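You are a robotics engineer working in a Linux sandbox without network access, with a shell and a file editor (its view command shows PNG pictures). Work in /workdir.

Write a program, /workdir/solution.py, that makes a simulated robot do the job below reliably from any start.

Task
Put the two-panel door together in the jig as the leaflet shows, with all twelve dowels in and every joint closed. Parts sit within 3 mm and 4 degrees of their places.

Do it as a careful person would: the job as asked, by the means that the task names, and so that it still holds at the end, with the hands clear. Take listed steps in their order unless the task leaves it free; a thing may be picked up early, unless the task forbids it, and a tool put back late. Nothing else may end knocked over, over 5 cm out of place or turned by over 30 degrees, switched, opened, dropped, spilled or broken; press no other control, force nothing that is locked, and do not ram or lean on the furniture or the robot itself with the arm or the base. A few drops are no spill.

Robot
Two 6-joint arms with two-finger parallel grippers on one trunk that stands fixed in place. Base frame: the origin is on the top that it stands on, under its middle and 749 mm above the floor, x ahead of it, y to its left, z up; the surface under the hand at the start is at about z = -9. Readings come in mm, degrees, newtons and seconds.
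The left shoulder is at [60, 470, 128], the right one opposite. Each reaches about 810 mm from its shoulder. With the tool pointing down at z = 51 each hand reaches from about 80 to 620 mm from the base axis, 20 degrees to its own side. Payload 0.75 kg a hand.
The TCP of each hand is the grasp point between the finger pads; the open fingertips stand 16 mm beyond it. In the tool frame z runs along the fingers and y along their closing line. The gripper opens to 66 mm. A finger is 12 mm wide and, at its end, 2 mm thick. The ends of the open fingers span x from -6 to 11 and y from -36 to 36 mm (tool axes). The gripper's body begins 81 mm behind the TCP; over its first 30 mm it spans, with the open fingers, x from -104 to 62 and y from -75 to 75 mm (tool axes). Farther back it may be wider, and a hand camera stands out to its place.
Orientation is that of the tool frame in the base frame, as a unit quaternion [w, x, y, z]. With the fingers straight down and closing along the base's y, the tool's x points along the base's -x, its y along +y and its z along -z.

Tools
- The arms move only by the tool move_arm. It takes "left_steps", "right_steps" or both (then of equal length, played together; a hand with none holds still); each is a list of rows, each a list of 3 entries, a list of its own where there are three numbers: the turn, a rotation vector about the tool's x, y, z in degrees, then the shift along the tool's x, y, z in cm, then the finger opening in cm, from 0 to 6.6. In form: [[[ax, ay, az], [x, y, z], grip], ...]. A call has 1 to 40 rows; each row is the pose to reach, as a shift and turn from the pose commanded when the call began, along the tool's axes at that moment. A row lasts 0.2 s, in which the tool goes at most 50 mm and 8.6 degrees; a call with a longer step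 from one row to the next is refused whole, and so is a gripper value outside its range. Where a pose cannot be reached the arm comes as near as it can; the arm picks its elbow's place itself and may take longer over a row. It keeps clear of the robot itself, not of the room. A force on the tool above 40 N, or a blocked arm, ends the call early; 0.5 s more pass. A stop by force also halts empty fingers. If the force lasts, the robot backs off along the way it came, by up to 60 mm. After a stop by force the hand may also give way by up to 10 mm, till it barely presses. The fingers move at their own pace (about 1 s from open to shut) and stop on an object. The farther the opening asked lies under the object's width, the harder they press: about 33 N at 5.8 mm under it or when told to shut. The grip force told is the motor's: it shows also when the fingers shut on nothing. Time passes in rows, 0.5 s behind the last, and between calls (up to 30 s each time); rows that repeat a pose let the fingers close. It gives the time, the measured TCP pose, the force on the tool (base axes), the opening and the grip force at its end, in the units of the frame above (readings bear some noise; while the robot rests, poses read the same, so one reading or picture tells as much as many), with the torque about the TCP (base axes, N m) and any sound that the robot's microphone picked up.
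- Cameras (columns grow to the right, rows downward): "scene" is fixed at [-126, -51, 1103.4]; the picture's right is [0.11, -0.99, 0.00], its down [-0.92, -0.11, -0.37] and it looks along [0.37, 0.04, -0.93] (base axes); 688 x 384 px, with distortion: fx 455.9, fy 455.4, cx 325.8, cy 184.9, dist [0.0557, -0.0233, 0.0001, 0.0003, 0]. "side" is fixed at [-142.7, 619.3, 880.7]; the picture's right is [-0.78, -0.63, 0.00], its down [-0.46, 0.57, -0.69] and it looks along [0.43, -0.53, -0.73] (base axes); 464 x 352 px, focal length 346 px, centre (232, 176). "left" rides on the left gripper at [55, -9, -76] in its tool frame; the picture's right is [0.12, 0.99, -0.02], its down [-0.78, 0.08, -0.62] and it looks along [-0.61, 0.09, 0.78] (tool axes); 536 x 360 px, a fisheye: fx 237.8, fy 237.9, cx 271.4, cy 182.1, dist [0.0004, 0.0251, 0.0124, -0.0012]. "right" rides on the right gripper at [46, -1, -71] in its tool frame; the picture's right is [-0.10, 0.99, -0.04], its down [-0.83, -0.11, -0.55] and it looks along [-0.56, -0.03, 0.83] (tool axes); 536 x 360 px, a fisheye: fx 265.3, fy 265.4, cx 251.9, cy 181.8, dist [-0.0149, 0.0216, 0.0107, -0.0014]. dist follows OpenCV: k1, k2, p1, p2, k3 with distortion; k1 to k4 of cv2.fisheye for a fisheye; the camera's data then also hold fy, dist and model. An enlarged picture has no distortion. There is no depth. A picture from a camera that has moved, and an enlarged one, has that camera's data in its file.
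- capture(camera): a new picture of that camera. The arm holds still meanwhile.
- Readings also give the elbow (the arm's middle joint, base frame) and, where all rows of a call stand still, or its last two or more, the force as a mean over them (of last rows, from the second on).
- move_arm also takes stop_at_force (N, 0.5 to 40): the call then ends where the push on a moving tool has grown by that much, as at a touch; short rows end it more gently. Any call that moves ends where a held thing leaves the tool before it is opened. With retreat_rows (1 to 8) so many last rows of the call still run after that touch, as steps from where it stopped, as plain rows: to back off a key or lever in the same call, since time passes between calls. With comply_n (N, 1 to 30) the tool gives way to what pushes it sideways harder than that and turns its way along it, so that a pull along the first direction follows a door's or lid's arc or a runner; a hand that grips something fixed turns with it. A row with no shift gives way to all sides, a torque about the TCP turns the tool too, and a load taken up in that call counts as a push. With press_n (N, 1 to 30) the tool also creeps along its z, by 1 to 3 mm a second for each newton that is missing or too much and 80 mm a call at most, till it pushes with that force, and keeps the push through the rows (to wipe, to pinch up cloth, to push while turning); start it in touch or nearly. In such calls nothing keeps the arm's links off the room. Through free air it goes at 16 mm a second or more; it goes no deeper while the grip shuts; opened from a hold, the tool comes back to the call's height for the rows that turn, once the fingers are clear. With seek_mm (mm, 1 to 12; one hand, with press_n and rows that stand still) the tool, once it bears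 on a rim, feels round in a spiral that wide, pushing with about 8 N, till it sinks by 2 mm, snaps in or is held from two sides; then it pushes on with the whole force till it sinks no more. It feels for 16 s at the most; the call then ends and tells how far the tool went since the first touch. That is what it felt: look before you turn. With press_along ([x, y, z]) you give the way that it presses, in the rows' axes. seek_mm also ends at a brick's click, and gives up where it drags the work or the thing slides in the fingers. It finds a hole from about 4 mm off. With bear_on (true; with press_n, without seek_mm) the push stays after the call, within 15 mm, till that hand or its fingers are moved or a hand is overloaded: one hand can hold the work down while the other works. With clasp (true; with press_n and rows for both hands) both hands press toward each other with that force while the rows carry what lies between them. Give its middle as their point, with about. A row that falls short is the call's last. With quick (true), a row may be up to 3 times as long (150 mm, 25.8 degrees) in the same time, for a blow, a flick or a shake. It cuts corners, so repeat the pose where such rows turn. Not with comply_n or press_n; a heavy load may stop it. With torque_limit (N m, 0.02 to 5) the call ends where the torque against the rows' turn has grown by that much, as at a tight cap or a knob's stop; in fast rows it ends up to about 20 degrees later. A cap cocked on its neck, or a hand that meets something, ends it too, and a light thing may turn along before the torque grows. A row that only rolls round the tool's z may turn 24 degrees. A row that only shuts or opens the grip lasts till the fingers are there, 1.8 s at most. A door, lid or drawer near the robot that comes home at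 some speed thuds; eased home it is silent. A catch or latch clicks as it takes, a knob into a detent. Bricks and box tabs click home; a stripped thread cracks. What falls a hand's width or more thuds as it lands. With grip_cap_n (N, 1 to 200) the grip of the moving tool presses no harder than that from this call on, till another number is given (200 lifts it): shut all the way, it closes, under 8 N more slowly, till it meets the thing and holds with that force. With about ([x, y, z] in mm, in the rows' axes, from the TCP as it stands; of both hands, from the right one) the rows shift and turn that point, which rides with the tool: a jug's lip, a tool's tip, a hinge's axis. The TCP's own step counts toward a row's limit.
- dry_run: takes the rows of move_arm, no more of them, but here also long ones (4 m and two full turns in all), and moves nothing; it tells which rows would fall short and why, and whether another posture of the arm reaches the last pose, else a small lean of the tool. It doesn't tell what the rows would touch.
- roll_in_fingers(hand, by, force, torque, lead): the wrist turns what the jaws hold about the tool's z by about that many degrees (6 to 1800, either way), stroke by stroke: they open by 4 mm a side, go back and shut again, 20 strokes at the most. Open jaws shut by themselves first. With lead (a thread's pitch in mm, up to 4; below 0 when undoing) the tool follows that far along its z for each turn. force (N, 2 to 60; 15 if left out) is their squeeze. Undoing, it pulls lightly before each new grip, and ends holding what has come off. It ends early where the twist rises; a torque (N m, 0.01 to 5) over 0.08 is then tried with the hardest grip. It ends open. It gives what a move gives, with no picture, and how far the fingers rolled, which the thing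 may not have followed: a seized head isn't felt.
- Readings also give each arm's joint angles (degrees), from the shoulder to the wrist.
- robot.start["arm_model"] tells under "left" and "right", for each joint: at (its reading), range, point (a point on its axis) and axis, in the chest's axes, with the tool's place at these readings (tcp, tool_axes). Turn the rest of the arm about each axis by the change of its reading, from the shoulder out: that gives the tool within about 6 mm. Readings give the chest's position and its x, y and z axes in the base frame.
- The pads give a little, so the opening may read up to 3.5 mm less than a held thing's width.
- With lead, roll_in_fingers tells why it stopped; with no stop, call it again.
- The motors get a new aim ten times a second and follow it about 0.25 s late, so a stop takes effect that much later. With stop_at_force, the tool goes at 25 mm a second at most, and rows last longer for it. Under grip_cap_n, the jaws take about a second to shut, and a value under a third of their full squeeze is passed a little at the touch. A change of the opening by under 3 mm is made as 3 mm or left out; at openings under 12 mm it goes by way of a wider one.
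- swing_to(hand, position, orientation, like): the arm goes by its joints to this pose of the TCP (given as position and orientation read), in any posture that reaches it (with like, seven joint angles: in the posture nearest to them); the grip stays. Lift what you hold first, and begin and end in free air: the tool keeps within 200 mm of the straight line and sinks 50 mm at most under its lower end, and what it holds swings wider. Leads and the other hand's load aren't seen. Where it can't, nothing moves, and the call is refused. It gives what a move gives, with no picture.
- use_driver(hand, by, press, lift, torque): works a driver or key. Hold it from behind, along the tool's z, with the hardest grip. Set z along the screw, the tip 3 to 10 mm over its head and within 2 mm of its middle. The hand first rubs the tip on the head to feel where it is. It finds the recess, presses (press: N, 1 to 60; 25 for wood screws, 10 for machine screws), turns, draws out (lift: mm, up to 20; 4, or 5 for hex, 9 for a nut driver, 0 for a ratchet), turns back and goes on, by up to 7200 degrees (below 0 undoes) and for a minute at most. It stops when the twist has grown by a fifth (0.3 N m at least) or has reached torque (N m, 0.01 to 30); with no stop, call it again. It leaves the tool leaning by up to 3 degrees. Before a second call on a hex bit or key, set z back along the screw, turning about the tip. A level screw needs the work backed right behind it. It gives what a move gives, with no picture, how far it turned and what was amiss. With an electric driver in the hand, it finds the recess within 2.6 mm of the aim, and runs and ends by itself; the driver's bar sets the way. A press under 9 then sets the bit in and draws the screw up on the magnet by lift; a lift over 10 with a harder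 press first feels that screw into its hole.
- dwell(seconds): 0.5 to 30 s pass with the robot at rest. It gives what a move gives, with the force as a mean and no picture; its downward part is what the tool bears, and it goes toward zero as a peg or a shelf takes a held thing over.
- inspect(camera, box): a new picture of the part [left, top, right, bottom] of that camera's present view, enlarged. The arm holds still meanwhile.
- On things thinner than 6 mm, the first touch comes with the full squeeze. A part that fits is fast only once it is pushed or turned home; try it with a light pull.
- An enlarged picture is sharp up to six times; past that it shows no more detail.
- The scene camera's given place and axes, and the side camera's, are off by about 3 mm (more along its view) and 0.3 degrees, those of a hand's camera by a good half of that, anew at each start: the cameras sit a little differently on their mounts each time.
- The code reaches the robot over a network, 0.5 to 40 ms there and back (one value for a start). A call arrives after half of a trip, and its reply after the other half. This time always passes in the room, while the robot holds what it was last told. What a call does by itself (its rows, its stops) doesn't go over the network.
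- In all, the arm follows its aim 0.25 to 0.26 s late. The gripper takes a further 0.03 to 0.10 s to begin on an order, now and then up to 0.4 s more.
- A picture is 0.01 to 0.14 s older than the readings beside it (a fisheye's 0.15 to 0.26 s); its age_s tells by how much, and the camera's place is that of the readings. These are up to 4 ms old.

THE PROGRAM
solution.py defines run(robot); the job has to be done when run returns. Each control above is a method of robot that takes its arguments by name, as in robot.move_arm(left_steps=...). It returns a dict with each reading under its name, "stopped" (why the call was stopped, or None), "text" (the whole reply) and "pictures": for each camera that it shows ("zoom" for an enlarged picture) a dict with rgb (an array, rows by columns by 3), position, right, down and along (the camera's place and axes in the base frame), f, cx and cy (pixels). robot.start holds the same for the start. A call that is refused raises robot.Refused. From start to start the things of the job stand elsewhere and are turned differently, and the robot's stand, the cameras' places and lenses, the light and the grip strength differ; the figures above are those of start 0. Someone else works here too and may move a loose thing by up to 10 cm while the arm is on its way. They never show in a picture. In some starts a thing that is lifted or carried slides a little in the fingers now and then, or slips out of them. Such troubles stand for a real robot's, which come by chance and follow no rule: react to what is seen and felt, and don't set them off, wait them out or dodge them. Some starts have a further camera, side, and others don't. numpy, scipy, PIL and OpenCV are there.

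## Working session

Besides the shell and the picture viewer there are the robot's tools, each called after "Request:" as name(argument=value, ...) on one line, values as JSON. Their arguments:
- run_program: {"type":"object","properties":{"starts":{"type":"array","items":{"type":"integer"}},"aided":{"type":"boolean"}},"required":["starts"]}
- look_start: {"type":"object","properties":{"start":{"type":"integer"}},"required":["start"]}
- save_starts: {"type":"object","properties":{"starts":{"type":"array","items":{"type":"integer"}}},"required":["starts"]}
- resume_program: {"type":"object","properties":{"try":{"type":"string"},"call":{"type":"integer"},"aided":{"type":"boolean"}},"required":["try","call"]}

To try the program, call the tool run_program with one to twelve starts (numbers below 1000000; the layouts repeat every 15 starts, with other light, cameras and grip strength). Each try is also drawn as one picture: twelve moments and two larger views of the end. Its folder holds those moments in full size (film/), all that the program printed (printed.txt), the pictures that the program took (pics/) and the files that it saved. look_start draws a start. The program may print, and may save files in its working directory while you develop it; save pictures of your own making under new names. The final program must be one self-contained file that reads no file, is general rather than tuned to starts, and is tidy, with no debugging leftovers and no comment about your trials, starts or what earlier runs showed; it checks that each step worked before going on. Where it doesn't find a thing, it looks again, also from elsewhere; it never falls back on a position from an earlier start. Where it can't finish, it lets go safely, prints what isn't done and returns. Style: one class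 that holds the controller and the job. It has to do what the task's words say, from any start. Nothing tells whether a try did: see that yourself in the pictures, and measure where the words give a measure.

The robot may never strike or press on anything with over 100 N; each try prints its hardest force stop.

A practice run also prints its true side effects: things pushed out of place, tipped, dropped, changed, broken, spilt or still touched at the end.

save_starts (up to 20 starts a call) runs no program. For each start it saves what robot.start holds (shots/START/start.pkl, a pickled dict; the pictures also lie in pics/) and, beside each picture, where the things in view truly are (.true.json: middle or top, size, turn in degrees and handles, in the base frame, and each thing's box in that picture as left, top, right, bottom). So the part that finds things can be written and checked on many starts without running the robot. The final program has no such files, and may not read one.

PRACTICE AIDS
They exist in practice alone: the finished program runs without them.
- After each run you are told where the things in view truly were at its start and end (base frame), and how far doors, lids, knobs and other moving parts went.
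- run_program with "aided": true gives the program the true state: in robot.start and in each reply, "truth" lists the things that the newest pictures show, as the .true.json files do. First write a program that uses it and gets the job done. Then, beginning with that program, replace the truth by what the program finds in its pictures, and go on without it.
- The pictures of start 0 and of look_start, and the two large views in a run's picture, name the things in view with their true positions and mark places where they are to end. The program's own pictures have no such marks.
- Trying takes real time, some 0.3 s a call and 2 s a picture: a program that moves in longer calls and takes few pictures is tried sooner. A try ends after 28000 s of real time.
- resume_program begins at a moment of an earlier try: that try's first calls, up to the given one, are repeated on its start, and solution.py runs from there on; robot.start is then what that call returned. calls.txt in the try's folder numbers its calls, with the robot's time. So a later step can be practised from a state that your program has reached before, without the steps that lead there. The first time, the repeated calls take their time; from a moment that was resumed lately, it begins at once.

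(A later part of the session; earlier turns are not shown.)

View /tmp/m.jpg

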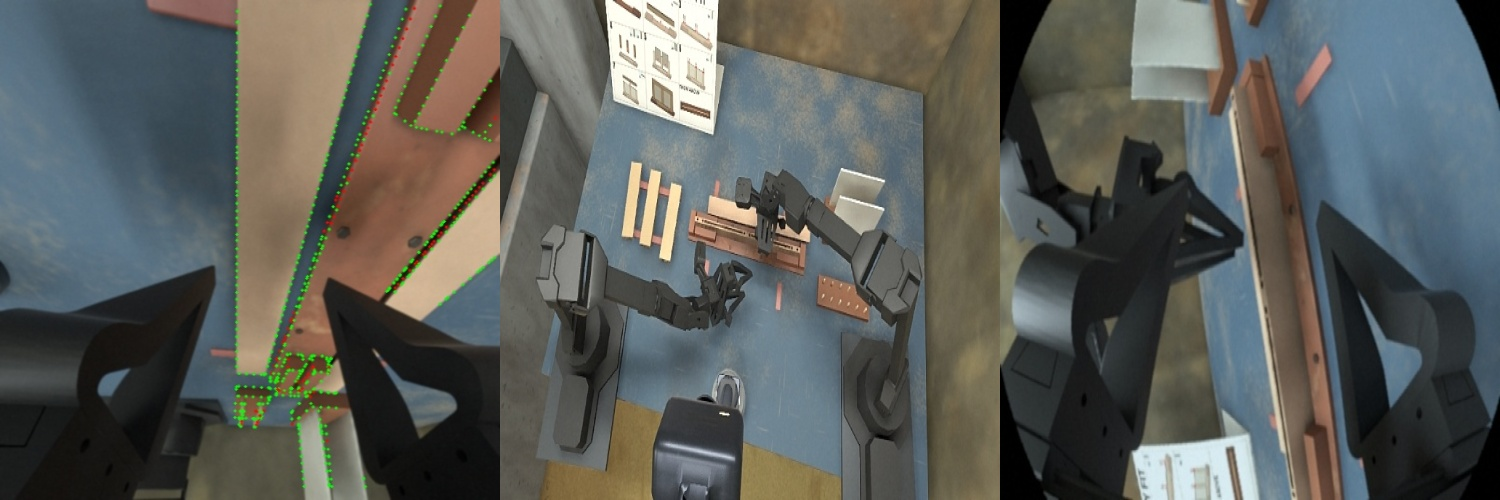

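```bash
cd /workdir && wc -l src/*.py && cat src/e_arm.py src/e_grasps.py
```

```text
  106 src/a_geom.py
  164 src/b_shapes.py
  253 src/c_vision.py
   81 src/d_survey.py
  225 src/e_arm.py
   62 src/e_grasps.py
  399 src/f_job.py
  130 src/g_plan.py
  394 src/h_work.py
 1814 total
# ---------------------------------------------------------------- the arms

UPPER_ARM, FOREARM, HAND = 305.94, 300.0, 199.75
KINK = np.arctan2(60, 300)
LIMITS = np.array([[-110, 110], [-75, 68], [24, 165], [-168, 168], [14, 120], [-170, 170]]) * DEG
LEVERS = np.array([500, 500, 400, 200, 250, 150.0])
STIFFNESS = np.array([43, 265, 227, 78, 37, 10.4]) * 1000
DEAD_BAND = np.array([0.27, 0.62, 0.33, 0.17, 0.12, 0.22]) * DEG
EXTRA_LAG = np.array([0.06, 0, 0.005, 0.012, 0.095, 0.04])
FINGERTIP = np.array([3.0, 0, 16.0])
PAD = np.array([3.0, 0, 11.0])
WIDE_OPEN = 66.0


def links(arm, q):
    """The poses of upper arm, forearm and tool, and each joint's axis with a point on it."""
    waist, shoulder = arm.base[:3, :3] @ rz(q[0]), arm.base[:3, 3]
    upper = pose(waist @ ry(q[1] + KINK), shoulder)
    fore = pose(waist @ ry(q[1] + q[2]), shoulder + upper[:3, 2] * UPPER_ARM)
    wrist = fore[:3, 3] + fore[:3, 2] * FOREARM
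    rolled = fore[:3, :3] @ rz(q[3])
    hand = rolled @ ry(q[4]) @ rz(q[5])
    return Rec(upper=upper, fore=fore, tool=pose(hand, wrist + hand[:, 2] * HAND),
               points=np.array([shoulder, shoulder, fore[:3, 3], wrist, wrist, wrist]),
               axes=np.array([waist[:, 2], waist[:, 1], waist[:, 1], fore[:3, 2], rolled[:, 1], hand[:, 2]]))


def jacobian(chain, point):
    """How a point that rides with the tool shifts and turns with each joint, in base axes."""
    return np.r_[np.cross(chain.axes, point - chain.points).T, chain.axes.T]


def joints_for(arm, tool, slack=0.0):
    """The joint angles for a tool pose with the elbow up and the wrist bent down, or None."""
    tool = inv(arm.base) @ tool
    wrist = tool[:3, 3] - tool[:3, 2] * HAND
    cosine = (wrist @ wrist - UPPER_ARM ** 2 - FOREARM ** 2) / (2 * UPPER_ARM * FOREARM)
    if abs(cosine) > 1:
        return None
    waist, bend = np.arctan2(wrist[1], wrist[0]), np.arccos(cosine)
    lean = (np.arctan2(np.hypot(*wrist[:2]), wrist[2])
            - np.arctan2(FOREARM * np.sin(bend), UPPER_ARM + FOREARM * cosine))
    rest = (rz(waist) @ ry(lean + bend)).T @ tool[:3, :3]
    q = np.array([waist, lean - KINK, bend + KINK, np.arctan2(rest[1, 2], rest[0, 2]),
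                  np.arccos(np.clip(rest[2, 2], -1, 1)), np.arctan2(rest[2, 1], -rest[2, 0])])
    return q if ((q > LIMITS[:, 0] - slack) & (q < LIMITS[:, 1] + slack)).all() else None


def strain(q):
    """Grows as joints come near the ends of their range."""
    room = np.minimum(q - LIMITS[:, 0], LIMITS[:, 1] - q)
    return float((np.clip(1 - room / (np.array([10, 10, 25, 25, 20, 15]) * DEG), 0, None) ** 2).sum())


def sag(chain):
    """How far each joint gives way under the arm's own weight."""
    torque = np.zeros(6)
    for moment, count in ((chain.upper[:3, :3] @ [750, 0, 5650], 2), (chain.fore[:3, 2] * 1750, 3),
                          (chain.tool[:3, 2] * 420, 6)):
        torque[:count] += chain.axes[:count] @ np.cross(EZ, moment)
    return torque / STIFFNESS


def read_pose(reply, name):
    w, x, y, z = reply[name + "_orientation"]
    return pose(Rotation.from_quat([x, y, z, w]).as_matrix(), reply[name + "_position"])


def read_joints(arm, reply):
    """The joint readings, sharpened by the reading of the tool's pose."""
    q = np.array(reply[arm.name + "_joint angles"])[[0, 1, 3, 4, 5, 6]] * DEG * arm.signs
    chain, tool = links(arm.nominal, q), read_pose(reply, arm.name)
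    weights = 1 / spread(0.04, 0.035)
    rows = np.r_[jacobian(chain, tool[:3, 3]) * weights[:, None], np.eye(6) / (0.03 * DEG)]
    return q + np.linalg.lstsq(rows, np.r_[offset_between(chain.tool, tool) * weights, np.zeros(6)], rcond=None)[0]


def make_arm(name, start):
    side = 1 if name == "left" else -1
    arm = Rec(name=name, side=side, signs=np.array([-side, 1, 1, -side, 1, -side]),
              shoulder=np.round(np.array(start["arm_model"][name]["point"][1]) + start["chest position"]),
              offsets=np.zeros(6), mount=np.zeros(6), heading=np.zeros(6), bias=np.zeros(6),
              grip=WIDE_OPEN, held=None, aim=None, tool=None)
    arm.base = arm.footing = shift(*arm.shoulder)
    arm.nominal = Rec(base=arm.base)
    arm.lens = {key: value for key, value in start["pictures"][name].items() if key != "rgb"}
    arm.lens["size"] = np.array(start["pictures"][name]["rgb"].shape[1::-1])
    arm.camera = inv(read_pose(start, name)) @ camera_pose(arm.lens)
    return arm


# ---------------------------------------------------------------- keeping clear

def skin(body, pitch):
    """Points all over a solid with eight corners."""
    cube = body.corners.reshape(2, 2, 2, 3)
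    counts = [int(np.linalg.norm(np.diff(cube, axis=axis), axis=-1).max() / pitch) + 2 for axis in range(3)]
    grid = np.array(list(itertools.product(*[np.linspace(0, 1, count) for count in counts])))
    grid = grid[((grid == 0) | (grid == 1)).any(axis=1)]
    shares = np.stack([1 - grid, grid], axis=2)
    return np.einsum("ni,nj,nk,ijkc->nc", shares[:, 0], shares[:, 1], shares[:, 2], cube)


@functools.lru_cache(maxsize=None)
def hand_shape(gap, camera):
    """The fingers and the gripper's body, with points on them and the room that each point needs."""
    sections = [(16.5, -2.5, 8.5, 0, 2.5), (8, -5, 11.5, 0, 8), (-2, -9, 15, 0, 14), (-15, -15, 19, 1, 20),
                (-42, -28, 29, 4, 29), (-72, -22, 24, 6, 29)]
    fingers = [solid([(x, side * (gap / 2 + y), z) for z, *cut in pair for x in cut[:2] for y in cut[2:]])
               for side in (-1, 1) for pair in zip(sections, sections[1:])]
    body = [block((-22, -75, -97), (24, 75, -70)), block((-42, -24, -135), (30, 24, -85)),
            block((-75, -20, -136), (-42, 20, -110)), block((-114, -26, -138), (-72, 26, -96)),
            block(np.array(camera) + (-7, -9, -22), np.array(camera) + (17, 9, -1)),
            block((-33, -33, -220), (33, 33, -135))]
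    shape = make_shape(fingers + body)
    skins = [skin(piece, min(9 - piece.middle[2] / 6, 24)) for piece in shape.solids]
    shape.points = np.concatenate(skins)
    shape.pads = np.repeat([0] * len(fingers) + [6] * len(body), [len(points) for points in skins])
    shape.fingers = make_shape(fingers + body[:1])
    return shape


def hand_of(arm, gap):
    return hand_shape(int(round(gap)), tuple(arm.camera[:3, 3].round()))


UPPER_SHAPE = make_shape([block((-75, -40, 40), (25, 40, 330))])
FORE_SHAPE = make_shape([block((-30, -52, -25), (30, 52, 70)), block((-28, -28, 70), (28, 28, 262))])
UPPER_POINTS = skin(UPPER_SHAPE.solids[0], 60)
FORE_POINTS = np.concatenate([skin(body, 30) for body in FORE_SHAPE.solids])


def arm_bodies(arm, q, gap):
    chain = links(arm, q)
    return [(UPPER_SHAPE, chain.upper), (FORE_SHAPE, chain.fore), (hand_of(arm, gap), chain.tool)]


def boxed(bodies):
    """The boxes round the solids of (shape, pose) pairs."""
    backs = [shift(*-piece.middle) @ back for back, shape in ((inv(frame), shape) for shape, frame in bodies)
             for piece in shape.solids]
    halves = [piece.half for shape, _ in bodies for piece in shape.solids]
    return Rec(backs=np.array(backs, np.float32)[:, :3].transpose(1, 0, 2).reshape(-1, 4),
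               halves=np.array(halves, np.float32).T.reshape(-1, 1))


def distances(points, boxes):
    """About how far each point is from the nearest box; below zero inside."""
    local = boxes.backs @ np.c_[points, np.ones(len(points))].astype(np.float32).T
    np.abs(local, out=local)
    local -= boxes.halves
    return local.reshape(3, -1, len(points)).max(axis=0).min(axis=0)


def clearance(arm, q, gap, boxes, load=None):
    """The least distance of an arm, and of the points that it carries, from the boxes and from itself."""
    chain, hand = links(arm, q), hand_of(arm, gap)
    ahead, pads = hand.points, hand.pads
    if load is not None:
        ahead, pads = np.r_[ahead, load], np.r_[pads, np.zeros(len(load))]
    points = apply(chain.tool, ahead)
    limbs = np.r_[apply(chain.fore, FORE_POINTS), apply(chain.upper, UPPER_POINTS[UPPER_POINTS[:, 2] > 200])]
    itself = boxed([(UPPER_SHAPE, chain.upper), (FORE_SHAPE, chain.fore)])
    return min((distances(np.r_[points, limbs], boxes) - np.r_[pads, np.full(len(limbs), 5)]).min(),
               distances(points[ahead[:, 2] > -134], itself).min() + 10)


def reach_of(start, end):
    return float(np.linalg.norm((end - start) * LEVERS))


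def find_path(start, goal, room, rng, wanted):
    """Joint waypoints from start to goal that keep room(q) at wanted, but for near their ends; or None."""
    ends = [(start, room(start) - 2), (goal, room(goal) - 2)]

    def advance(here, there):
        length, gone, last = max(reach_of(here, there), 1e-6), 0.0, here
        while True:
            q = here + (there - here) * min(gone / length, 1)
            spare = room(q) - min([wanted] + [least + 0.06 * reach_of(q, end) for end, least in ends])
            if spare < 0 or gone >= length:
                return (last, False) if spare < 0 else (there, True)
            gone, last = gone + max(7.0, 0.7 * spare), q

    if advance(start, goal)[1]:
        return [start, goal]
    trees = [[[start]], [[goal]]]
    for attempt in range(500):
        scatter = rng.normal(size=6) * (60 + attempt) / LEVERS - np.array([0, 0.2, 0, 0, 0, 0])
        target, branches = np.clip(start + (goal - start) * rng.uniform(-0.1, 1.1) + scatter, *LIMITS.T), {}
        for side in (attempt % 2, 1 - attempt % 2):
            branch = min(trees[side], key=lambda known: reach_of(known[-1], target))
            target, arrived = advance(branch[-1], target)
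            branches[side] = branch + [target]
            if reach_of(branch[-1], target) > 10:
                trees[side].append(branches[side])
        if arrived:
            path = branches[0] + branches[1][-2::-1]
            for _ in range(12):
                i, j = sorted(rng.choice(len(path) - 1, 2, replace=False))
                cut = [path[n] + (path[n + 1] - path[n]) * rng.uniform() for n in (i, j)]
                if advance(*cut)[1]:
                    path = path[:i + 1] + cut + path[j + 1:]
            return path
    return None


def paced(arm, path, step):
    """Joint angles along a path, one for each row, that ease in and out; step is a row's most in mm."""
    fine = np.concatenate([np.linspace(a, b, int(reach_of(a, b) / 15) + 2)[1:] for a, b in zip(path, path[1:])])
    fine = np.r_[[path[0]], fine]
    tools = [links(arm, q).tool for q in fine]
    twists = np.array([twist_between(a, b) for a, b in zip(tools, tools[1:])])
    costs = np.max([np.linalg.norm(twists[:, :3], axis=1), np.linalg.norm(twists[:, 3:], axis=1) * 330,
                    np.abs(np.diff(fine, axis=0)).max(axis=1) * 280], axis=0)
    marks = np.r_[0, np.cumsum(costs + 1e-9)]
    count = 2
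    while True:
        speeds = np.minimum(np.minimum(np.arange(count) + 1, count - np.arange(count) - 0.4) / 3, 1)
        if speeds.sum() * step >= marks[-1]:
            stations = np.cumsum(speeds) / speeds.sum() * marks[-1]
            return list(np.array([np.interp(stations, marks, column) for column in fine.T]).T)
        count += 1


# ---------------------------------------------------------------- ways to hold the parts

HALF_TURNS = [pose(turn(axis * np.pi)) for axis in (0 * EX, EX, EY, EZ)]
SYMMETRIES = dict(stile=HALF_TURNS[::3], rail=HALF_TURNS[:2], twin=HALF_TURNS, panel=HALF_TURNS,
                  dowel=[flip @ pose(rz(k * np.pi / 6)) for flip in HALF_TURNS[:2] for k in range(12)])

# Closing axis, axis of the face that the fingers come over, places along it, most tilt, depth, cost.
RAIL_FANS = [(0, 1, (0, 30, 55, 75), 60, 11.3, 0.3), (1, 2, (0,), 60, 26, 0.0), (1, 2, (0,), 30, 45, 0.0),
             (1, 0, (0, 40), 15, 24, 0.3)]
FANS = dict(stile=[(2, 1, (0, 30, 60, 90), 30, 11.3, 0.3), (2, 1, (0, 45, 130, 180), 45, 9, 1.0), (1, 2, (0, 30, 60), 30, 25, 0.0)],
            rail=RAIL_FANS, twin=RAIL_FANS,
            panel=[(1, 2, (0, 25), 60, depth, 0.0) for depth in (26, 42, 58)] + [(1, 0, (0, 40), 30, 45, 0.3)],
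            dowel=[(1, 2, (0,), 45, 13.5, 0.0), (1, 0, (10,), 0, 5.6, 1.0)])
LIFTABLE = 5.0


def grasp_fan(kind, half, k):
    """Poses of the tool in a part's frame, one of each set that the part's symmetry makes alike."""
    found = {}
    for closing, facing, places, most, depth, cost in FANS[kind]:
        along = np.eye(3)[3 - closing - facing]
        for flip, side, way, place, tilt in itertools.product(*[(1, -1)] * 3, places, np.arange(-most, most + 1, 15) * DEG):
            across, outward = np.eye(3)[closing] * flip, np.eye(3)[facing] * side
            axes = np.c_[np.cross(outward, across), across, -outward] @ ry(tilt)
            tip = outward * (half[facing] - depth * k + 5.5 * abs(np.sin(tilt))) + along * way * place * k
            pad = tip + along * (along @ axes[:, 2]) * 4
            tool = pose(axes, pad - axes @ FINGERTIP)
            key = min(tuple(((twin @ tool).ravel() + 0.00123).round(1)) for twin in SYMMETRIES[kind])
            price = cost + 0.7 * tilt ** 2 + pad @ pad * (WEIGHTS[kind] / 60) ** 2
            found.setdefault(key, Rec(T=tool, width=2 * half[closing], cost=price))
    return list(found.values())


def opened(width):
    """How far the fingers stand open before and after they hold something this wide."""
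    return min(width * 1.1 + 11, WIDE_OPEN)


def hands_apart(arm, grasp, partner, other_grasp):
    """The room between two hands that hold the same part, also as either of them draws back."""
    hands = [(hand_of(a, opened(g.width)), g.T) for a, g in ((arm, grasp), (partner, other_grasp))]
    least = np.inf
    for (hand, frame), obstacle in (hands, hands[::-1]):
        boxes = boxed([obstacle])
        for back in (0, 30):
            least = min(least, (distances(apply(frame @ shift(z=-back), hand.points), boxes) - 2 * hand.pads).min())
            if least < 0:
                return least
    return least


def meeting_poses(left_tool, right_tool):
    """Poses of a part between the arms at which each wrist is on its own side; the tools are in the part's frame."""
    wrists = [apply(tool, -HAND * EZ) for tool in (left_tool, right_tool)]
    middle = (left_tool[:3, 3] + right_tool[:3, 3]) / 2
    across = unit(wrists[0] - wrists[1])
    ahead = unit(np.cross(across, wrists[0] - middle + 5 * left_tool[:3, 0]))
    back = inv(pose(np.c_[ahead, across, np.cross(ahead, across)], middle))
    return [pose(ry(swing), (x, 0, z)) @ back for swing in np.arange(12) * np.pi / 6
            for x in (230, 300) for z in (220, 300, 380)]
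```

```bash
cd /workdir && cat src/f_job.py
```

```text
# ---------------------------------------------------------------- the job

# Joint angles of the right arm in degrees; the left arm takes their mirror image.
PARKED = (8, -45, 90, 0, 100, 0)
STOCKTAKING = [(84, 0, 121, -40, 54, 120), (56, 42, 49, 6, 106, 144), (50, -16, 114, 41, 51, 69),
               (56, 47, 42, 22, 80, 46), (85, -6, 125, -67, 44, -61), (80, 21, 86, -41, 87, -78),
               (48, 35, 68, 38, 63, -124)]
STANDOFF = 45.0
HOVER = 14.0
ASIDE = 105.0


class DoorBuilder:
    """Drives both arms, keeps track of the parts and builds the door. A step that fails raises RuntimeError."""

    def __init__(self, robot):
        self.robot = robot
        self.rng = np.random.default_rng(1)
        self.arms = [make_arm(name, robot.start) for name in ("left", "right")]
        self.left, self.right = self.arms
        self.overhead = {key: value for key, value in robot.start["pictures"]["scene"].items() if key != "rgb"}
        self.overhead["size"] = np.array(robot.start["pictures"]["scene"]["rgb"].shape[1::-1])
        self.scene = node(camera_pose(self.overhead))
        self.scale, self.shapes = 1.0, kit_shapes(1.0)
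        self.table, self.parts, self.room, self.steps = -5.0, [], [], []
        self.jig = self.tray = self.door = None
        self.read(robot.start)
        self.furnish(0.0, [(plain_shape((150, 170, 100)), shift(430, -370, 95))])

    # ------------------------------------------------------------ what is where

    def other(self, arm):
        return self.right if arm is self.left else self.left

    def add(self, kind, frame):
        self.parts.append(Rec(kind=kind, T=np.array(frame), holder=None, seat=None))
        return self.parts[-1]

    def loose(self, *kinds):
        return [part for part in self.parts if part.kind in kinds and not part.seat]

    def chain_of(self, part, tools=None):
        """A part's pose is given in the hand that holds it, in the door once it is placed, else in the base frame."""
        if part.holder:
            return [tools[part.holder.name] if tools else part.holder.tool, part]
        return [self.door, part.seat.sway, part] if part.seat else [part]

    def where(self, part):
        return chained(self.chain_of(part))

    def furnish(self, yaw, extras):
        """Lists what the arms must keep off: table, camera pole, their own feet and the wall beside the right foot."""
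        wall = pose(rz(yaw), self.right.shoulder) @ shift(0, -102 - 100 * abs(np.sin(yaw)) - 200, 0)
        self.room = [(plain_shape((900, 900, 50)), shift(300, 0, self.table - 50)),
                     (plain_shape((30, 30, 900)), shift()), (plain_shape((50, 50, 40)), shift()),
                     (plain_shape((130, 130, 100)), shift(0, 0, 820)),
                     (plain_shape((900, 200, 900)), wall), (plain_shape((900, 200, 900)), shift(300, 860, 0)),
                     (plain_shape((200, 900, 900)), shift(890, 0, 0))] + extras
        for arm in self.arms:
            self.room += [(plain_shape((150, 102, 14)), shift(*arm.shoulder * [0, 1, 0] + [12, 0, 6])),
                          (plain_shape((72, 72, 80)), shift(*arm.shoulder * [1, 1, 0] + [0, 0, 70]))]

    def obstacles(self, arm, skip=(), extra=(), alone=False):
        """The boxes that an arm must keep off; with alone, those of the other arm and its load are left out."""
        bodies = [(self.shapes[part.kind], self.where(part)) for part in self.parts
                  if part.holder is not arm and not (alone and part.holder) and not any(part is s for s in skip)]
        if not alone:
            bodies += arm_bodies(self.other(arm), self.other(arm).q, self.other(arm).gap)
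        return boxed(self.room + bodies + list(extra))

    def load_points(self, part, in_hand):
        return apply(in_hand, skin(self.shapes[part.kind].solids[0], 18))

    # ------------------------------------------------------------ moving

    def read(self, reply):
        for arm in self.arms:
            arm.read = read_joints(arm, reply)
            arm.gap = reply[arm.name + "_finger_gap"]
            arm.force = np.array(reply.get(arm.name + "_mean force", reply[arm.name + "_ft_force"]))
        self.apply_offsets()

    def apply_offsets(self):
        for arm in self.arms:
            arm.q = arm.read + arm.offsets
            tool = links(arm, arm.q).tool
            if arm.tool is None or np.abs(twist_between(arm.tool.T, tool) / spread(0.12, 0.07)).max() > 1:
                arm.tool = node(tool)

    def anchor(self, arm, rise=0.0):
        """Gives the arm a pose in base coordinates, so that the pose which later rows build on is known."""
        chain = links(arm, arm.read)
        arm.aim = joints_for(arm, shift(z=rise) @ chain.tool, 0.3)
        arm.aim = (arm.read if arm.aim is None else arm.aim) - sag(chain)
        tool = links(arm, arm.aim).tool
        like = np.insert(arm.aim * arm.signs / DEG, 2, 0).tolist()
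        self.read(self.robot.swing_to(hand=arm.name, position=tool[:3, 3].tolist(), like=like,
                                      orientation=np.roll(Rotation.from_matrix(tool[:3, :3]).as_quat(), 1).tolist()))

    def aims(self, arm, path, forces=0.0):
        """What to ask of the soft joints so that they follow a path against weight and friction and exert forces."""
        out, before = [], arm.q
        point, weight = (arm.held.T[:3, 3], WEIGHTS[arm.held.kind]) if arm.held else (FINGERTIP, 0.0)
        for q, after, force in zip(path, list(path[1:]) + [path[-1]], np.zeros((len(path), 3)) + forces):
            chain = links(arm, q)
            droop = sag(chain) - (force + weight * EZ) @ jacobian(chain, apply(chain.tool, point))[:3] / STIFFNESS
            arm.heading = np.clip(arm.heading + (q - before) / (0.06 * DEG), -1, 1)
            out.append(q - arm.offsets - droop + arm.bias + arm.heading * DEAD_BAND + EXTRA_LAG * (after - q) / 0.2)
            before = q
        return out

    def play(self, arm, aims, **options):
        """Sends joint aims as rows. Gives the reason if the robot stopped them early."""
        rows = [arm.aim]
        for aim in aims:
            step = twist_between(links(arm, rows[-1]).tool, links(arm, aim).tool) / spread(42, 7.8)
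            rows += list(np.linspace(rows[-1], aim, int(np.linalg.norm(step.reshape(2, 3), axis=1).max()) + 2)[1:])
        for first in range(1, len(rows), 40):
            batch = rows[first:first + 40]
            twists = [twist_between(links(arm, arm.aim).tool, links(arm, aim).tool) for aim in batch]
            steps = [[(twist[3:] / DEG).tolist(), (twist[:3] / 10).tolist(), arm.grip / 10] for twist in twists]
            reply = self.robot.move_arm(**{arm.name + "_steps": steps}, **options)
            self.read(reply)
            arm.aim = arm.read if reply["stopped"] else batch[-1]
            if reply["stopped"]:
                return reply["stopped"]
        return None

    def follow(self, arm, path, step):
        rows = paced(arm, path, step)
        stopped = self.play(arm, self.aims(arm, rows + rows[-1:]))
        if stopped:
            raise RuntimeError(f"the {arm.name} arm was stopped: {stopped}")

    def route(self, arm, goal, alone=False):
        boxes = self.obstacles(arm, alone=alone)
        load = self.load_points(arm.held, arm.held.T) if arm.held else None
        for wanted in (22, 10):
            path = find_path(arm.q, goal, lambda q: clearance(arm, q, arm.gap, boxes, load), self.rng, wanted)
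            if path:
                return path
        raise RuntimeError(f"the {arm.name} arm has no free way")

    def travel(self, arm, goal):
        """Takes an arm to these joint angles round all that is known; the other arm gives way if it must."""
        if reach_of(arm.q, goal) < 4:
            return
        partner, arm.base, arm.bias = self.other(arm), arm.footing, np.zeros(6)
        self.apply_offsets()
        load = self.load_points(arm.held, arm.held.T) if arm.held else None
        if not partner.held and clearance(arm, goal, arm.gap, boxed(arm_bodies(partner, partner.q, partner.gap)), load) < 10:
            self.park(partner)
        self.follow(arm, self.route(arm, goal), 28 if arm.held else 36)

    @staticmethod
    def mirrored(arm, degrees):
        return np.array(degrees) * DEG * arm.signs

    def park(self, arm):
        goal = self.mirrored(arm, PARKED)
        if reach_of(arm.q, goal) > 30:
            self.follow(arm, self.route(arm, goal), 36)

    # ------------------------------------------------------------ looking

    def zoom(self, camera, lens, pixels, least):
        middle = (pixels.min(axis=0) + pixels.max(axis=0)) / 2
        half = np.maximum(pixels.max(axis=0) - middle, least / 2)
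        middle = np.clip(middle, 10, lens["size"] - 10)
        box = np.r_[np.maximum(middle - half, 0), np.minimum(middle + half, lens["size"])]
        return self.robot.inspect(camera=camera, box=[int(edge) for edge in box])["pictures"]["zoom"]

    def staged(self, view):
        view.things = [(self.shapes[part.kind], self.chain_of(part, view.tools)) for part in self.parts]
        return view

    def view_of(self, picture, chain, owner=None):
        screens = []
        for arm in self.arms:
            hand = hand_of(arm, arm.gap)
            screens.append((hand.fingers if arm is owner else hand, [arm.tool]))
            screens += [(shape, [node(frame)]) for shape, frame in arm_bodies(arm, arm.q, arm.gap)[:2]]
        view = make_view(picture, chain, [], screens)
        view.arm, view.tools = owner, {arm.name: arm.tool for arm in self.arms}
        return self.staged(view)

    def overview(self, points):
        """An enlarged picture of these points from the scene camera."""
        local = apply(inv(self.scene.T), points)
        pixels = local[:, :2] / local[:, 2:] * self.overhead["f"] + [self.overhead["cx"], self.overhead["cy"]]
        return self.view_of(self.zoom("scene", self.overhead, pixels, 64), [self.scene])

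    def look(self, arm, points, least=150):
        """An enlarged picture of these points from a hand's camera."""
        local = apply(inv(arm.tool.T @ arm.camera), points)
        angles = np.arctan2(np.linalg.norm(local[:, :2], axis=1), local[:, 2])[:, None]
        pixels = unit(local[:, :2]) * angles * arm.lens["f"] + [arm.lens["cx"], arm.lens["cy"]]
        picture = self.zoom(arm.name, arm.lens, pixels, least)
        lens = inv(links(arm.nominal, arm.read).tool) @ camera_pose(picture)
        mount = twisted(inv(arm.tool.T) @ links(arm, arm.q).tool, arm.mount)
        view = self.view_of(picture, [arm.tool, node(mount @ lens)], arm)
        view.read, view.lens = arm.read, lens
        return view

    def look_ahead(self, arm):
        ahead = [(x, y, 100) for x in (-5, -110) for y in (-95, 95)]
        return self.look(arm, apply(arm.tool.T, arm.camera[:3, 3] + ahead))

    def viewpoint(self, arm, points, ways, ranges, extra=(), hiding=()):
        """The best joint angles from which a free hand sees the points, or None.

        ways lists (direction toward the camera, cost); the hand keeps off the extra bodies and looks past hiding.
        """
        middle, options = points.mean(axis=0), []
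        for (way, cost), (rank, distance) in itertools.product(ways, enumerate(ranges)):
            level = unit(np.cross(way, EZ))
            for roll in np.arange(8) * np.pi / 4:
                axes = np.c_[np.cross(level, -way), level, -way] @ rz(roll) @ ry(13 * DEG)
                q = joints_for(arm, pose(axes, middle + way * distance - axes @ arm.camera[:3, 3]))
                if q is not None:
                    options.append((cost + 0.4 * rank + strain(q) + reach_of(arm.q, q) / 1500, q))
        boxes = self.obstacles(arm, extra=extra)
        partner = self.other(arm)
        bodies = [(self.shapes[part.kind], self.where(part)) for part in self.parts] + list(hiding)
        bodies = [(shape, [node(frame)]) for shape, frame in bodies + arm_bodies(partner, partner.q, partner.gap)]
        best = (np.inf, None)
        for cost, q in sorted(options, key=lambda option: option[0]):
            if cost > best[0]:
                break
            if clearance(arm, q, arm.gap, boxes) > 16:
                cost += 3 * blocked(apply(links(arm, q).tool, arm.camera[:3, 3]), points, bodies).mean()
                best = min(best, (cost, q), key=lambda option: option[0])
        return best[1]

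    def visit(self, arm, points, bearing, rise, ranges, extra=(), least=150):
        """Looks at points with a free hand from about this bearing and height angle (degrees)."""
        ways = [(rz((bearing + a) * DEG) @ ry(-np.clip(rise + b, -5, 85) * DEG) @ EX, (a / 40) ** 2 + (b / 25) ** 2)
                for a in range(-45, 46, 15) for b in (-12, 0, 12, 24)]
        q = self.viewpoint(arm, points, ways, ranges, extra)
        if q is None:
            return []
        self.travel(arm, q)
        return [self.look(arm, points, least)]

    def corners(self, parts, grow=0.0):
        points = np.concatenate([apply(self.where(part), self.shapes[part.kind].solids[0].corners) for part in parts])
        return points + unit(points - points.mean(axis=0)) * grow

    # ------------------------------------------------------------ taking stock

    def area(self, x_from, x_to, y_from, y_to, height=0.0):
        return np.array(list(itertools.product((x_from, x_to), (y_from, y_to), (self.table, self.table + height))))

    def resize(self, scale, views):
        self.scale, self.shapes = scale, kit_shapes(scale)
        for view in views:
            self.staged(view)

    def find_kit(self):
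        """Finds jig, parts and leaflet in pictures of the scene camera."""
        wide = self.overview(self.area(110, 640, -500, 560))
        searches = [("jig", 6, (425, 66), (220, 400, -110, 110), np.arange(76, 105, 1.5), 1, 0),
                    ("stock", 15, (180, 64), (130, 400, -480, -220), np.arange(75, 106, 3), 1, 0),
                    ("plank", 14, (384, 40), (80, 520, -170, 170), np.arange(60, 121, 1.5), 2, 1),
                    ("slat", 19, (173, 40), (180, 450, 150, 560), np.arange(-36, 37, 3), 3, 1)]
        self.parts = []
        for kind, height, size, region, yaws, count, pale in searches:
            slabs = find_slabs(wide, self.table + height, size, region, yaws * DEG, count, pale)
            if len(slabs) < count:
                raise RuntimeError("not all of the kit can be seen")
            for _, x, y, yaw in slabs:
                lying = rz(yaw + (kind == "slat") * np.pi / 2) @ rx(np.pi / 2)
                self.add(kind, pose(lying, (x, y, self.table + height - 5.5)) if pale else pose(rz(yaw), (x, y, self.table)))
        self.jig, self.tray = self.parts[:2]
        views = [self.overview(self.corners(self.loose(*kinds), 20)) for kinds in (("jig", "plank"), ("slat",))]
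        views.append(self.overview(self.area(self.tray.T[0, 3] - 50, 540, *self.tray.T[1, 3] + [-120, 120], 190)))
        trials, guesses = [], [part.T for part in self.parts]
        for scale in np.arange(0.9, 1.07, 0.01):
            self.resize(scale, views)
            for part, guess in zip(self.parts, guesses):
                part.T = guess
                search(views, part, twist_grid(resting_spread(guess, 8, 0, 0, 2), 2.0, 1 * DEG), 2)
            result = fit(views, [(part, resting_spread(part.T, 3, 0, 0, 1)) for part in self.parts], (3, 2))
            trials.append((support(result.traces)[0], scale, [part.T for part in self.parts]))
        _, scale, frames = max(trials, key=lambda trial: trial[0])
        for part, frame in zip(self.parts, frames):
            part.T = frame
        self.resize(scale, views)
        self.find_panels(views[2])
        leaflet = find_leaflet(wide, self.table)
        if leaflet is None:
            raise RuntimeError("the leaflet cannot be seen")
        foot, yaw, width = leaflet
        self.leaflet = (plain_shape((100, max(width, 450) / 2 + 15, 170)), pose(rz(yaw) @ ry(18 * DEG), foot) @ shift(85, 0, 150))
        self.furnish(np.arctan2(-self.jig.T[0, 0], self.jig.T[1, 0]), [self.leaflet])
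        return views

    def find_panels(self, view):
        axes = self.jig.T[:3, :3]
        guess = pose(axes, (self.tray.T[0, 3] + 165, self.tray.T[1, 3], self.table + 100 * self.scale))
        rack = self.add("rack", guess @ shift(z=-100 * self.scale))
        best = (-1.0, None, None)
        for spacing, lean in itertools.product(range(56, 73, 4), (-2 * DEG, 2 * DEG)):
            pair = [node(pose(rx(lean), (0, side * spacing / 2, 100 * self.scale))) for side in (-1, 1)]
            view.things = [(self.shapes["panel"], [rack, link]) for link in pair]
            rack.T = guess @ shift(z=-100 * self.scale)
            search([view], rack, twist_grid(spread([60, 75, 0], 0), 3.0, 1), 3)
            search([view], rack, twist_grid(spread([8, 8, 0], 0), 1.0, 1), 2)
            result = fit([view], [(link, spread([2, 3, 1], [2, 0.2, 0.5])) for link in pair], (4, 3, 2))
            best = max(best, (support(result.traces)[0], rack.T, pair), key=lambda trial: trial[0])
        rack.T = best[1]
        for link in best[2]:
            self.add("panel", rack.T @ link.T)
        self.staged(view)

    def take_stock(self):
        """Finds the kit, then looks at it with both hands to learn how far their joint readings are off."""
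        for arm in self.arms:
            self.anchor(arm, 30)
        for arm in self.arms:
            self.park(arm)
        overviews = self.find_kit()
        views = []
        for arm in self.arms:
            for degrees in STOCKTAKING:
                q = self.mirrored(arm, degrees)
                if clearance(arm, q, arm.gap, self.obstacles(arm)) > 20:
                    self.travel(arm, q)
                    views.append(self.look_ahead(arm))
            self.park(arm)
        for view in views:
            link = node(np.eye(4))
            view.chain.append(link)
            search([view], link, twist_grid(spread(0, [10, 10, 8]), 1, np.array([0.85, 0.85, 2]) * DEG), 4)
            search([view], link, twist_grid(spread(10, [3, 3, 1.5]), [10, 10, 5], np.array([0.75, 0.75, 1.5]) * DEG), 2.5)
            view.support = support(fit([view], [(link, spread(20, 5))], (5, 3, 2)).traces)[0]
            view.chain[0].T = chained(view.chain) @ inv(view.chain[1].T)
            view.chain.pop()
        self.calibrate(views, overviews, (6, 4, 3), [view for view in views if view.support > 0.55])
        self.calibrate(views, overviews, (6, 4, 3, 2))
        slats = self.corners(self.loose("slat"), 10)
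        views += self.visit(self.left, slats, 100, 45, (230, 280))
        views += self.visit(self.left, slats, -100, 45, (230, 280))
        views += self.visit(self.right, self.corners([self.tray], 20), 120, 55, (220, 270))
        views += self.visit(self.right, self.corners(self.loose("panel"), 15), 120, 40, (300, 350))
        for reaches in ((8, 5, 3, 2), (3, 2)):
            self.calibrate(views, overviews, reaches)
        self.table = self.jig.T[2, 3]
        self.furnish(np.arctan2(-self.jig.T[0, 0], self.jig.T[1, 0]), [self.leaflet])
        self.sort_out(views + overviews)
        self.door = node(self.jig.T @ shift(z=JIG_FLOOR * self.scale))
        return views, overviews

    def sort_out(self, views):
        """Tells by their grooves which way round stiles and rails lie and which rail is the twin; lists the dowels."""
        def grooves(part):
            found = [groove_evidence(views, part, self.shapes[part.kind], side) for side in (-1, 1)]
            return [np.clip(mark - 0.2, -0.2, 0.2) * min(weight / 60, 1) for mark, weight in found]

        twin = max(self.loose("slat"), key=lambda part: min(grooves(part)))
        for part in self.loose("plank", "slat"):
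            back, front = grooves(part)
            part.T = part.T @ pose(ry(np.pi * (back > front)))
            part.kind = "stile" if part.kind == "plank" else "twin" if part is twin else "rail"
        self.tray.kind = "tray"
        for seat in dowel_seats(self.scale):
            self.add("dowel", self.tray.T @ shift(*seat))

    def calibrate(self, views, overviews, reaches, trusted=None):
        """Fits joint offsets, camera mounts, the kit's size and all its places to the pictures at once."""
        sizes = np.r_[np.array([0.7, 0.7, 0.7, 2.5, 2.5, 2.5]) * DEG, spread(1.7, 0.17), spread(1.7, 0.35)]
        chains = [links(view.arm, view.read + view.arm.offsets) for view in views]
        free = [(view.chain[0], spread(0.25, 0.06), chain.tool) for view, chain in zip(views, chains)]
        free.append((self.scene, spread([4, 4, 8], 0.35), camera_pose(self.overhead)))
        for part in self.parts:
            if part.kind in ("jig", "stock", "rack"):
                free.append((part, resting_spread(part.T, 12, 8, 0.01, 2), levelled(part.T)))
            else:
                free.append((part, resting_spread(part.T, 12, 8, 2, 2)))
        shared = np.zeros((len(free), 6, 37))
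        for rows, view, chain in zip(shared, views, chains):
            rates = np.kron(np.eye(2), chain.tool[:3, :3].T) @ jacobian(chain, chain.tool[:3, 3])
            first = 18 * (view.arm is self.right)
            rows[:, first:first + 18] = np.c_[rates, np.eye(6), carried(inv(chain.tool) @ view.arm.base)] * sizes
        for rows, view in zip(shared, views + overviews[:1]):
            rows[:3, 36] = -0.015 * view.chain[0].T[:3, :3].T @ chained(view.chain)[:3, 3]
        result = fit((trusted or views) + overviews, free, reaches, shared=shared.reshape(-1, 37))
        for arm, errors in zip(self.arms, result.sources[:36].reshape(2, 18) * sizes):
            arm.offsets, arm.mount = arm.offsets + errors[:6], arm.mount + errors[6:12]
            arm.base = arm.footing = twisted(arm.base, errors[12:])
        growth = 1 + 0.015 * result.sources[36]
        for link in self.parts + [self.scene]:
            link.T = pose(link.T[:3, :3], link.T[:3, 3] * growth)
        for view in views:
            view.chain[0].T = links(view.arm, view.read + view.arm.offsets).tool
            view.chain[1].T = twisted(np.eye(4), view.arm.mount) @ view.lens
        self.resize(self.scale * growth, views + overviews)
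        self.apply_offsets()
        return result
```

```bash
cd /workdir && cat src/g_plan.py
```

```text
    # ------------------------------------------------------------ choosing grasps

    def grasps(self, arm, kind):
        half = HALVES[kind] * self.scale
        boxes, out = boxed([(plain_shape(half), np.eye(4))]), []
        for grasp in grasp_fan(kind, half, self.scale):
            hand = hand_of(arm, grasp.width)
            if distances(apply(grasp.T, hand.points[hand.pads > 0]), boxes).min() > 9:
                out.append(grasp)
        return out

    @staticmethod
    def cheapest(arm, tools, gap, rise, boxes):
        """Of these tool poses, the cost and index of the one that is best come down to from rise above."""
        options = []
        for index, tool in enumerate(tools):
            ends = [joints_for(arm, shift(z=height) @ tool) for height in (0, rise)]
            if ends[0] is not None and ends[1] is not None and reach_of(*ends) < 100 + 3 * rise:
                options.append((max(strain(q) for q in ends) + 0.02 * (ends[0][3:] ** 2).sum(), index, ends))
        best = (np.inf, 0)
        for cost, index, (low, high) in sorted(options, key=lambda option: option[0]):
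            room = np.inf
            for share in (0, 0.3, 1):
                if room > 1 and cost < best[0]:
                    room = min(room, clearance(arm, low + (high - low) * share, gap, boxes))
            if 1 < room < np.inf:
                best = min(best, (cost + 2 / room, index))
        return best

    def set_down(self, arm, kind, grasp, seat, boxes):
        """The cost of setting a part into its seat with this grasp, and the symmetry to use."""
        tools = [self.door.T @ seat.T @ twin @ grasp.T for twin in SYMMETRIES[kind]]
        cost, index = self.cheapest(arm, tools, opened(grasp.width), seat.depth + HOVER, boxes)
        return cost + 2 * grasp.cost, SYMMETRIES[kind][index]

    def meeting(self, part, holds):
        """The cost and pose of the best place to pass a part between two (arm, grasp) holds."""
        holds = sorted(holds, key=lambda hold: hold[0].name)
        options = []
        for frame in meeting_poses(*[grasp.T for _, grasp in holds]):
            angles = [joints_for(arm, frame @ grasp.T @ shift(z=-back)) for arm, grasp in holds for back in (0, STANDOFF)]
            if all(q is not None for q in angles) and max(reach_of(*angles[:2]), reach_of(*angles[2:])) < 200:
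                wrists = sum(0.02 * (q[3:] ** 2).sum() for q in angles[::2])
                pivoting = sum((np.cross(grasp.T[:3, 3] + 10 * grasp.T[:3, 2], frame[2, :3]) @ grasp.T[:3, 1]
                                * WEIGHTS[part.kind] / 60) ** 2 for _, grasp in holds)
                options.append((sum(strain(q) for q in angles) / 2 + wrists + pivoting + frame[2, 3] / 1000, frame, angles))
        boxes = self.obstacles(holds[0][0], skip=[part], alone=True)
        for cost, frame, angles in sorted(options, key=lambda option: option[0])[:25]:
            if all(clearance(arm, q, opened(grasp.width), boxes, self.load_points(part, inv(grasp.T))) > 18
                   for (arm, grasp), q in zip(holds, angles[::2])):
                return cost, frame
        return np.inf, None

    def relays(self, part, starts, goals):
        """Ways to pass a part from a start hold to a goal hold of the other arm, the cheap ones first."""
        pairs = [(start.cost + goal.cost, start, goal) for start in starts for goal in goals if start.arm is not goal.arm]
        for cost, start, goal in sorted(pairs, key=lambda pair: pair[0])[:3000]:
            takes = [Rec(T=twin @ goal.grasp.T, width=goal.grasp.width) for twin in SYMMETRIES[part.kind]]
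            takes = [take for take in takes if take.T[:3, 2] @ start.grasp.T[:3, 2] < 0.6]
            for take in sorted(takes, key=lambda take: take.T[:3, 2] @ start.grasp.T[:3, 2]
                               + 0.3 * abs(take.T[:3, 1] @ start.grasp.T[:3, 1]))[:4]:
                room = hands_apart(start.arm, start.grasp, goal.arm, take)
                if room > (2 if part.kind == "dowel" else 10):
                    effort, frame = self.meeting(part, [(start.arm, start.grasp), (goal.arm, take)])
                    if frame is not None:
                        yield Rec(cost=cost + effort + 2 + 5 / (room + 5), start=start, take=take, frame=frame)

    def holds(self, part):
        """The ways to hold a part that can be had at once: the present one, or all that take it where it lies."""
        if part.holder:
            return [Rec(arm=part.holder, grasp=Rec(T=inv(part.T), width=part.holder.width, cost=0), cost=0)]
        found = []
        for arm in self.arms:
            boxes = self.obstacles(arm, skip=[part], alone=True)
            for grasp in self.grasps(arm, part.kind):
                tools = [self.where(part) @ twin @ grasp.T for twin in SYMMETRIES[part.kind]]
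                tools = [tool for tool in tools if tool[2, 2] < -0.4]
                cost, index = self.cheapest(arm, tools, opened(grasp.width), STANDOFF, boxes)
                if cost < np.inf:
                    hold = Rec(T=inv(self.where(part)) @ tools[index], width=grasp.width, cost=grasp.cost)
                    found.append(Rec(arm=arm, grasp=hold, cost=cost + grasp.cost))
        return found

    def hold_for(self, part, goal):
        """The best hold with which one hand moves a part from where it is to a pose close by."""
        holds = self.holds(part)
        for hold in holds:
            boxes = self.obstacles(hold.arm, skip=[part], alone=True)
            hold.cost += self.cheapest(hold.arm, [goal @ hold.grasp.T], opened(hold.grasp.width), STANDOFF, boxes)[0]
        if all(hold.cost == np.inf for hold in holds):
            raise RuntimeError(f"no hand can get at the {part.kind}")
        return min(holds, key=lambda hold: hold.cost)

    def plan(self, part, seat):
        """The next move that brings a part nearer to its seat: a hold to start from and, maybe, a hand-over; or None."""
        starts, goals, spares, plans = [hold for hold in self.holds(part) if hold.grasp.cost < LIFTABLE], [], [], []
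        for arm in self.arms:
            boxes = self.obstacles(arm, skip=[part], alone=True)
            plans += [Rec(cost=start.cost + self.set_down(arm, part.kind, start.grasp, seat, boxes)[0], start=start, take=None)
                      for start in starts if start.arm is arm]
            for grasp in self.grasps(arm, part.kind):
                if grasp.cost < LIFTABLE:
                    spares.append(Rec(arm=arm, grasp=grasp, cost=grasp.cost + 10))
                    goals.append(Rec(arm=arm, grasp=grasp, cost=self.set_down(arm, part.kind, grasp, seat, boxes)[0]))
        goals = [goal for goal in goals if goal.cost < np.inf]
        plans = [plan for plan in plans if plan.cost < np.inf]
        if not plans or min(plan.cost for plan in plans) > 3:
            plans += itertools.islice(self.relays(part, starts, goals), 6)
        if not plans and goals:
            plans += itertools.islice(self.relays(part, starts, spares), 6)
        return min(plans, key=lambda plan: plan.cost, default=None)

    def seats(self):
        """The leaflet's steps. A seat has a pose in the door, a depth and a sway, which a rail shares with its top dowels."""
        outer, rail, pin = np.mean(HOLES[1:]), 2 * STILE[2] + RAIL[2], DOWEL[2]
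        holes = (HOLES[0], -HOLES[0], HOLES[2], HOLES[1], -HOLES[1], -HOLES[2])
        steps = [("stile", 0, STILE[2], JIG_TOP - JIG_FLOOR, None)]
        steps += [("dowel", x, rail - RAIL[2], pin, None) for x in holes]
        steps += [("twin", 0, rail, pin, None), ("rail", -outer, rail, pin, None), ("rail", outer, rail, pin, rz(np.pi))]
        steps += [("panel", x, rail - RAIL[2] - GROOVE_DEPTH + PANEL[2], 2 * RAIL[2] + GROOVE_DEPTH, None)
                  for x in (outer / 2, -outer / 2)]
        steps += [("dowel", x, rail + RAIL[2] + pin - RAIL_HOLE, RAIL_HOLE, None) for x in holes]
        steps += [("stile", 0, 2 * rail - STILE[2], 2 * pin - RAIL_HOLE, rx(np.pi))]
        seats = [Rec(kind=kind, T=pose(rotation, np.array([x, 0, z]) * self.scale), depth=depth * self.scale,
                     sway=node(np.eye(4)), part=None, done=False)
                 for kind, x, z, depth, rotation in steps]
        for seat in seats[12:18]:
            seat.sway = min(seats[7:10], key=lambda under: abs(under.T - seat.T)[0, 3]).sway
        return seats
```

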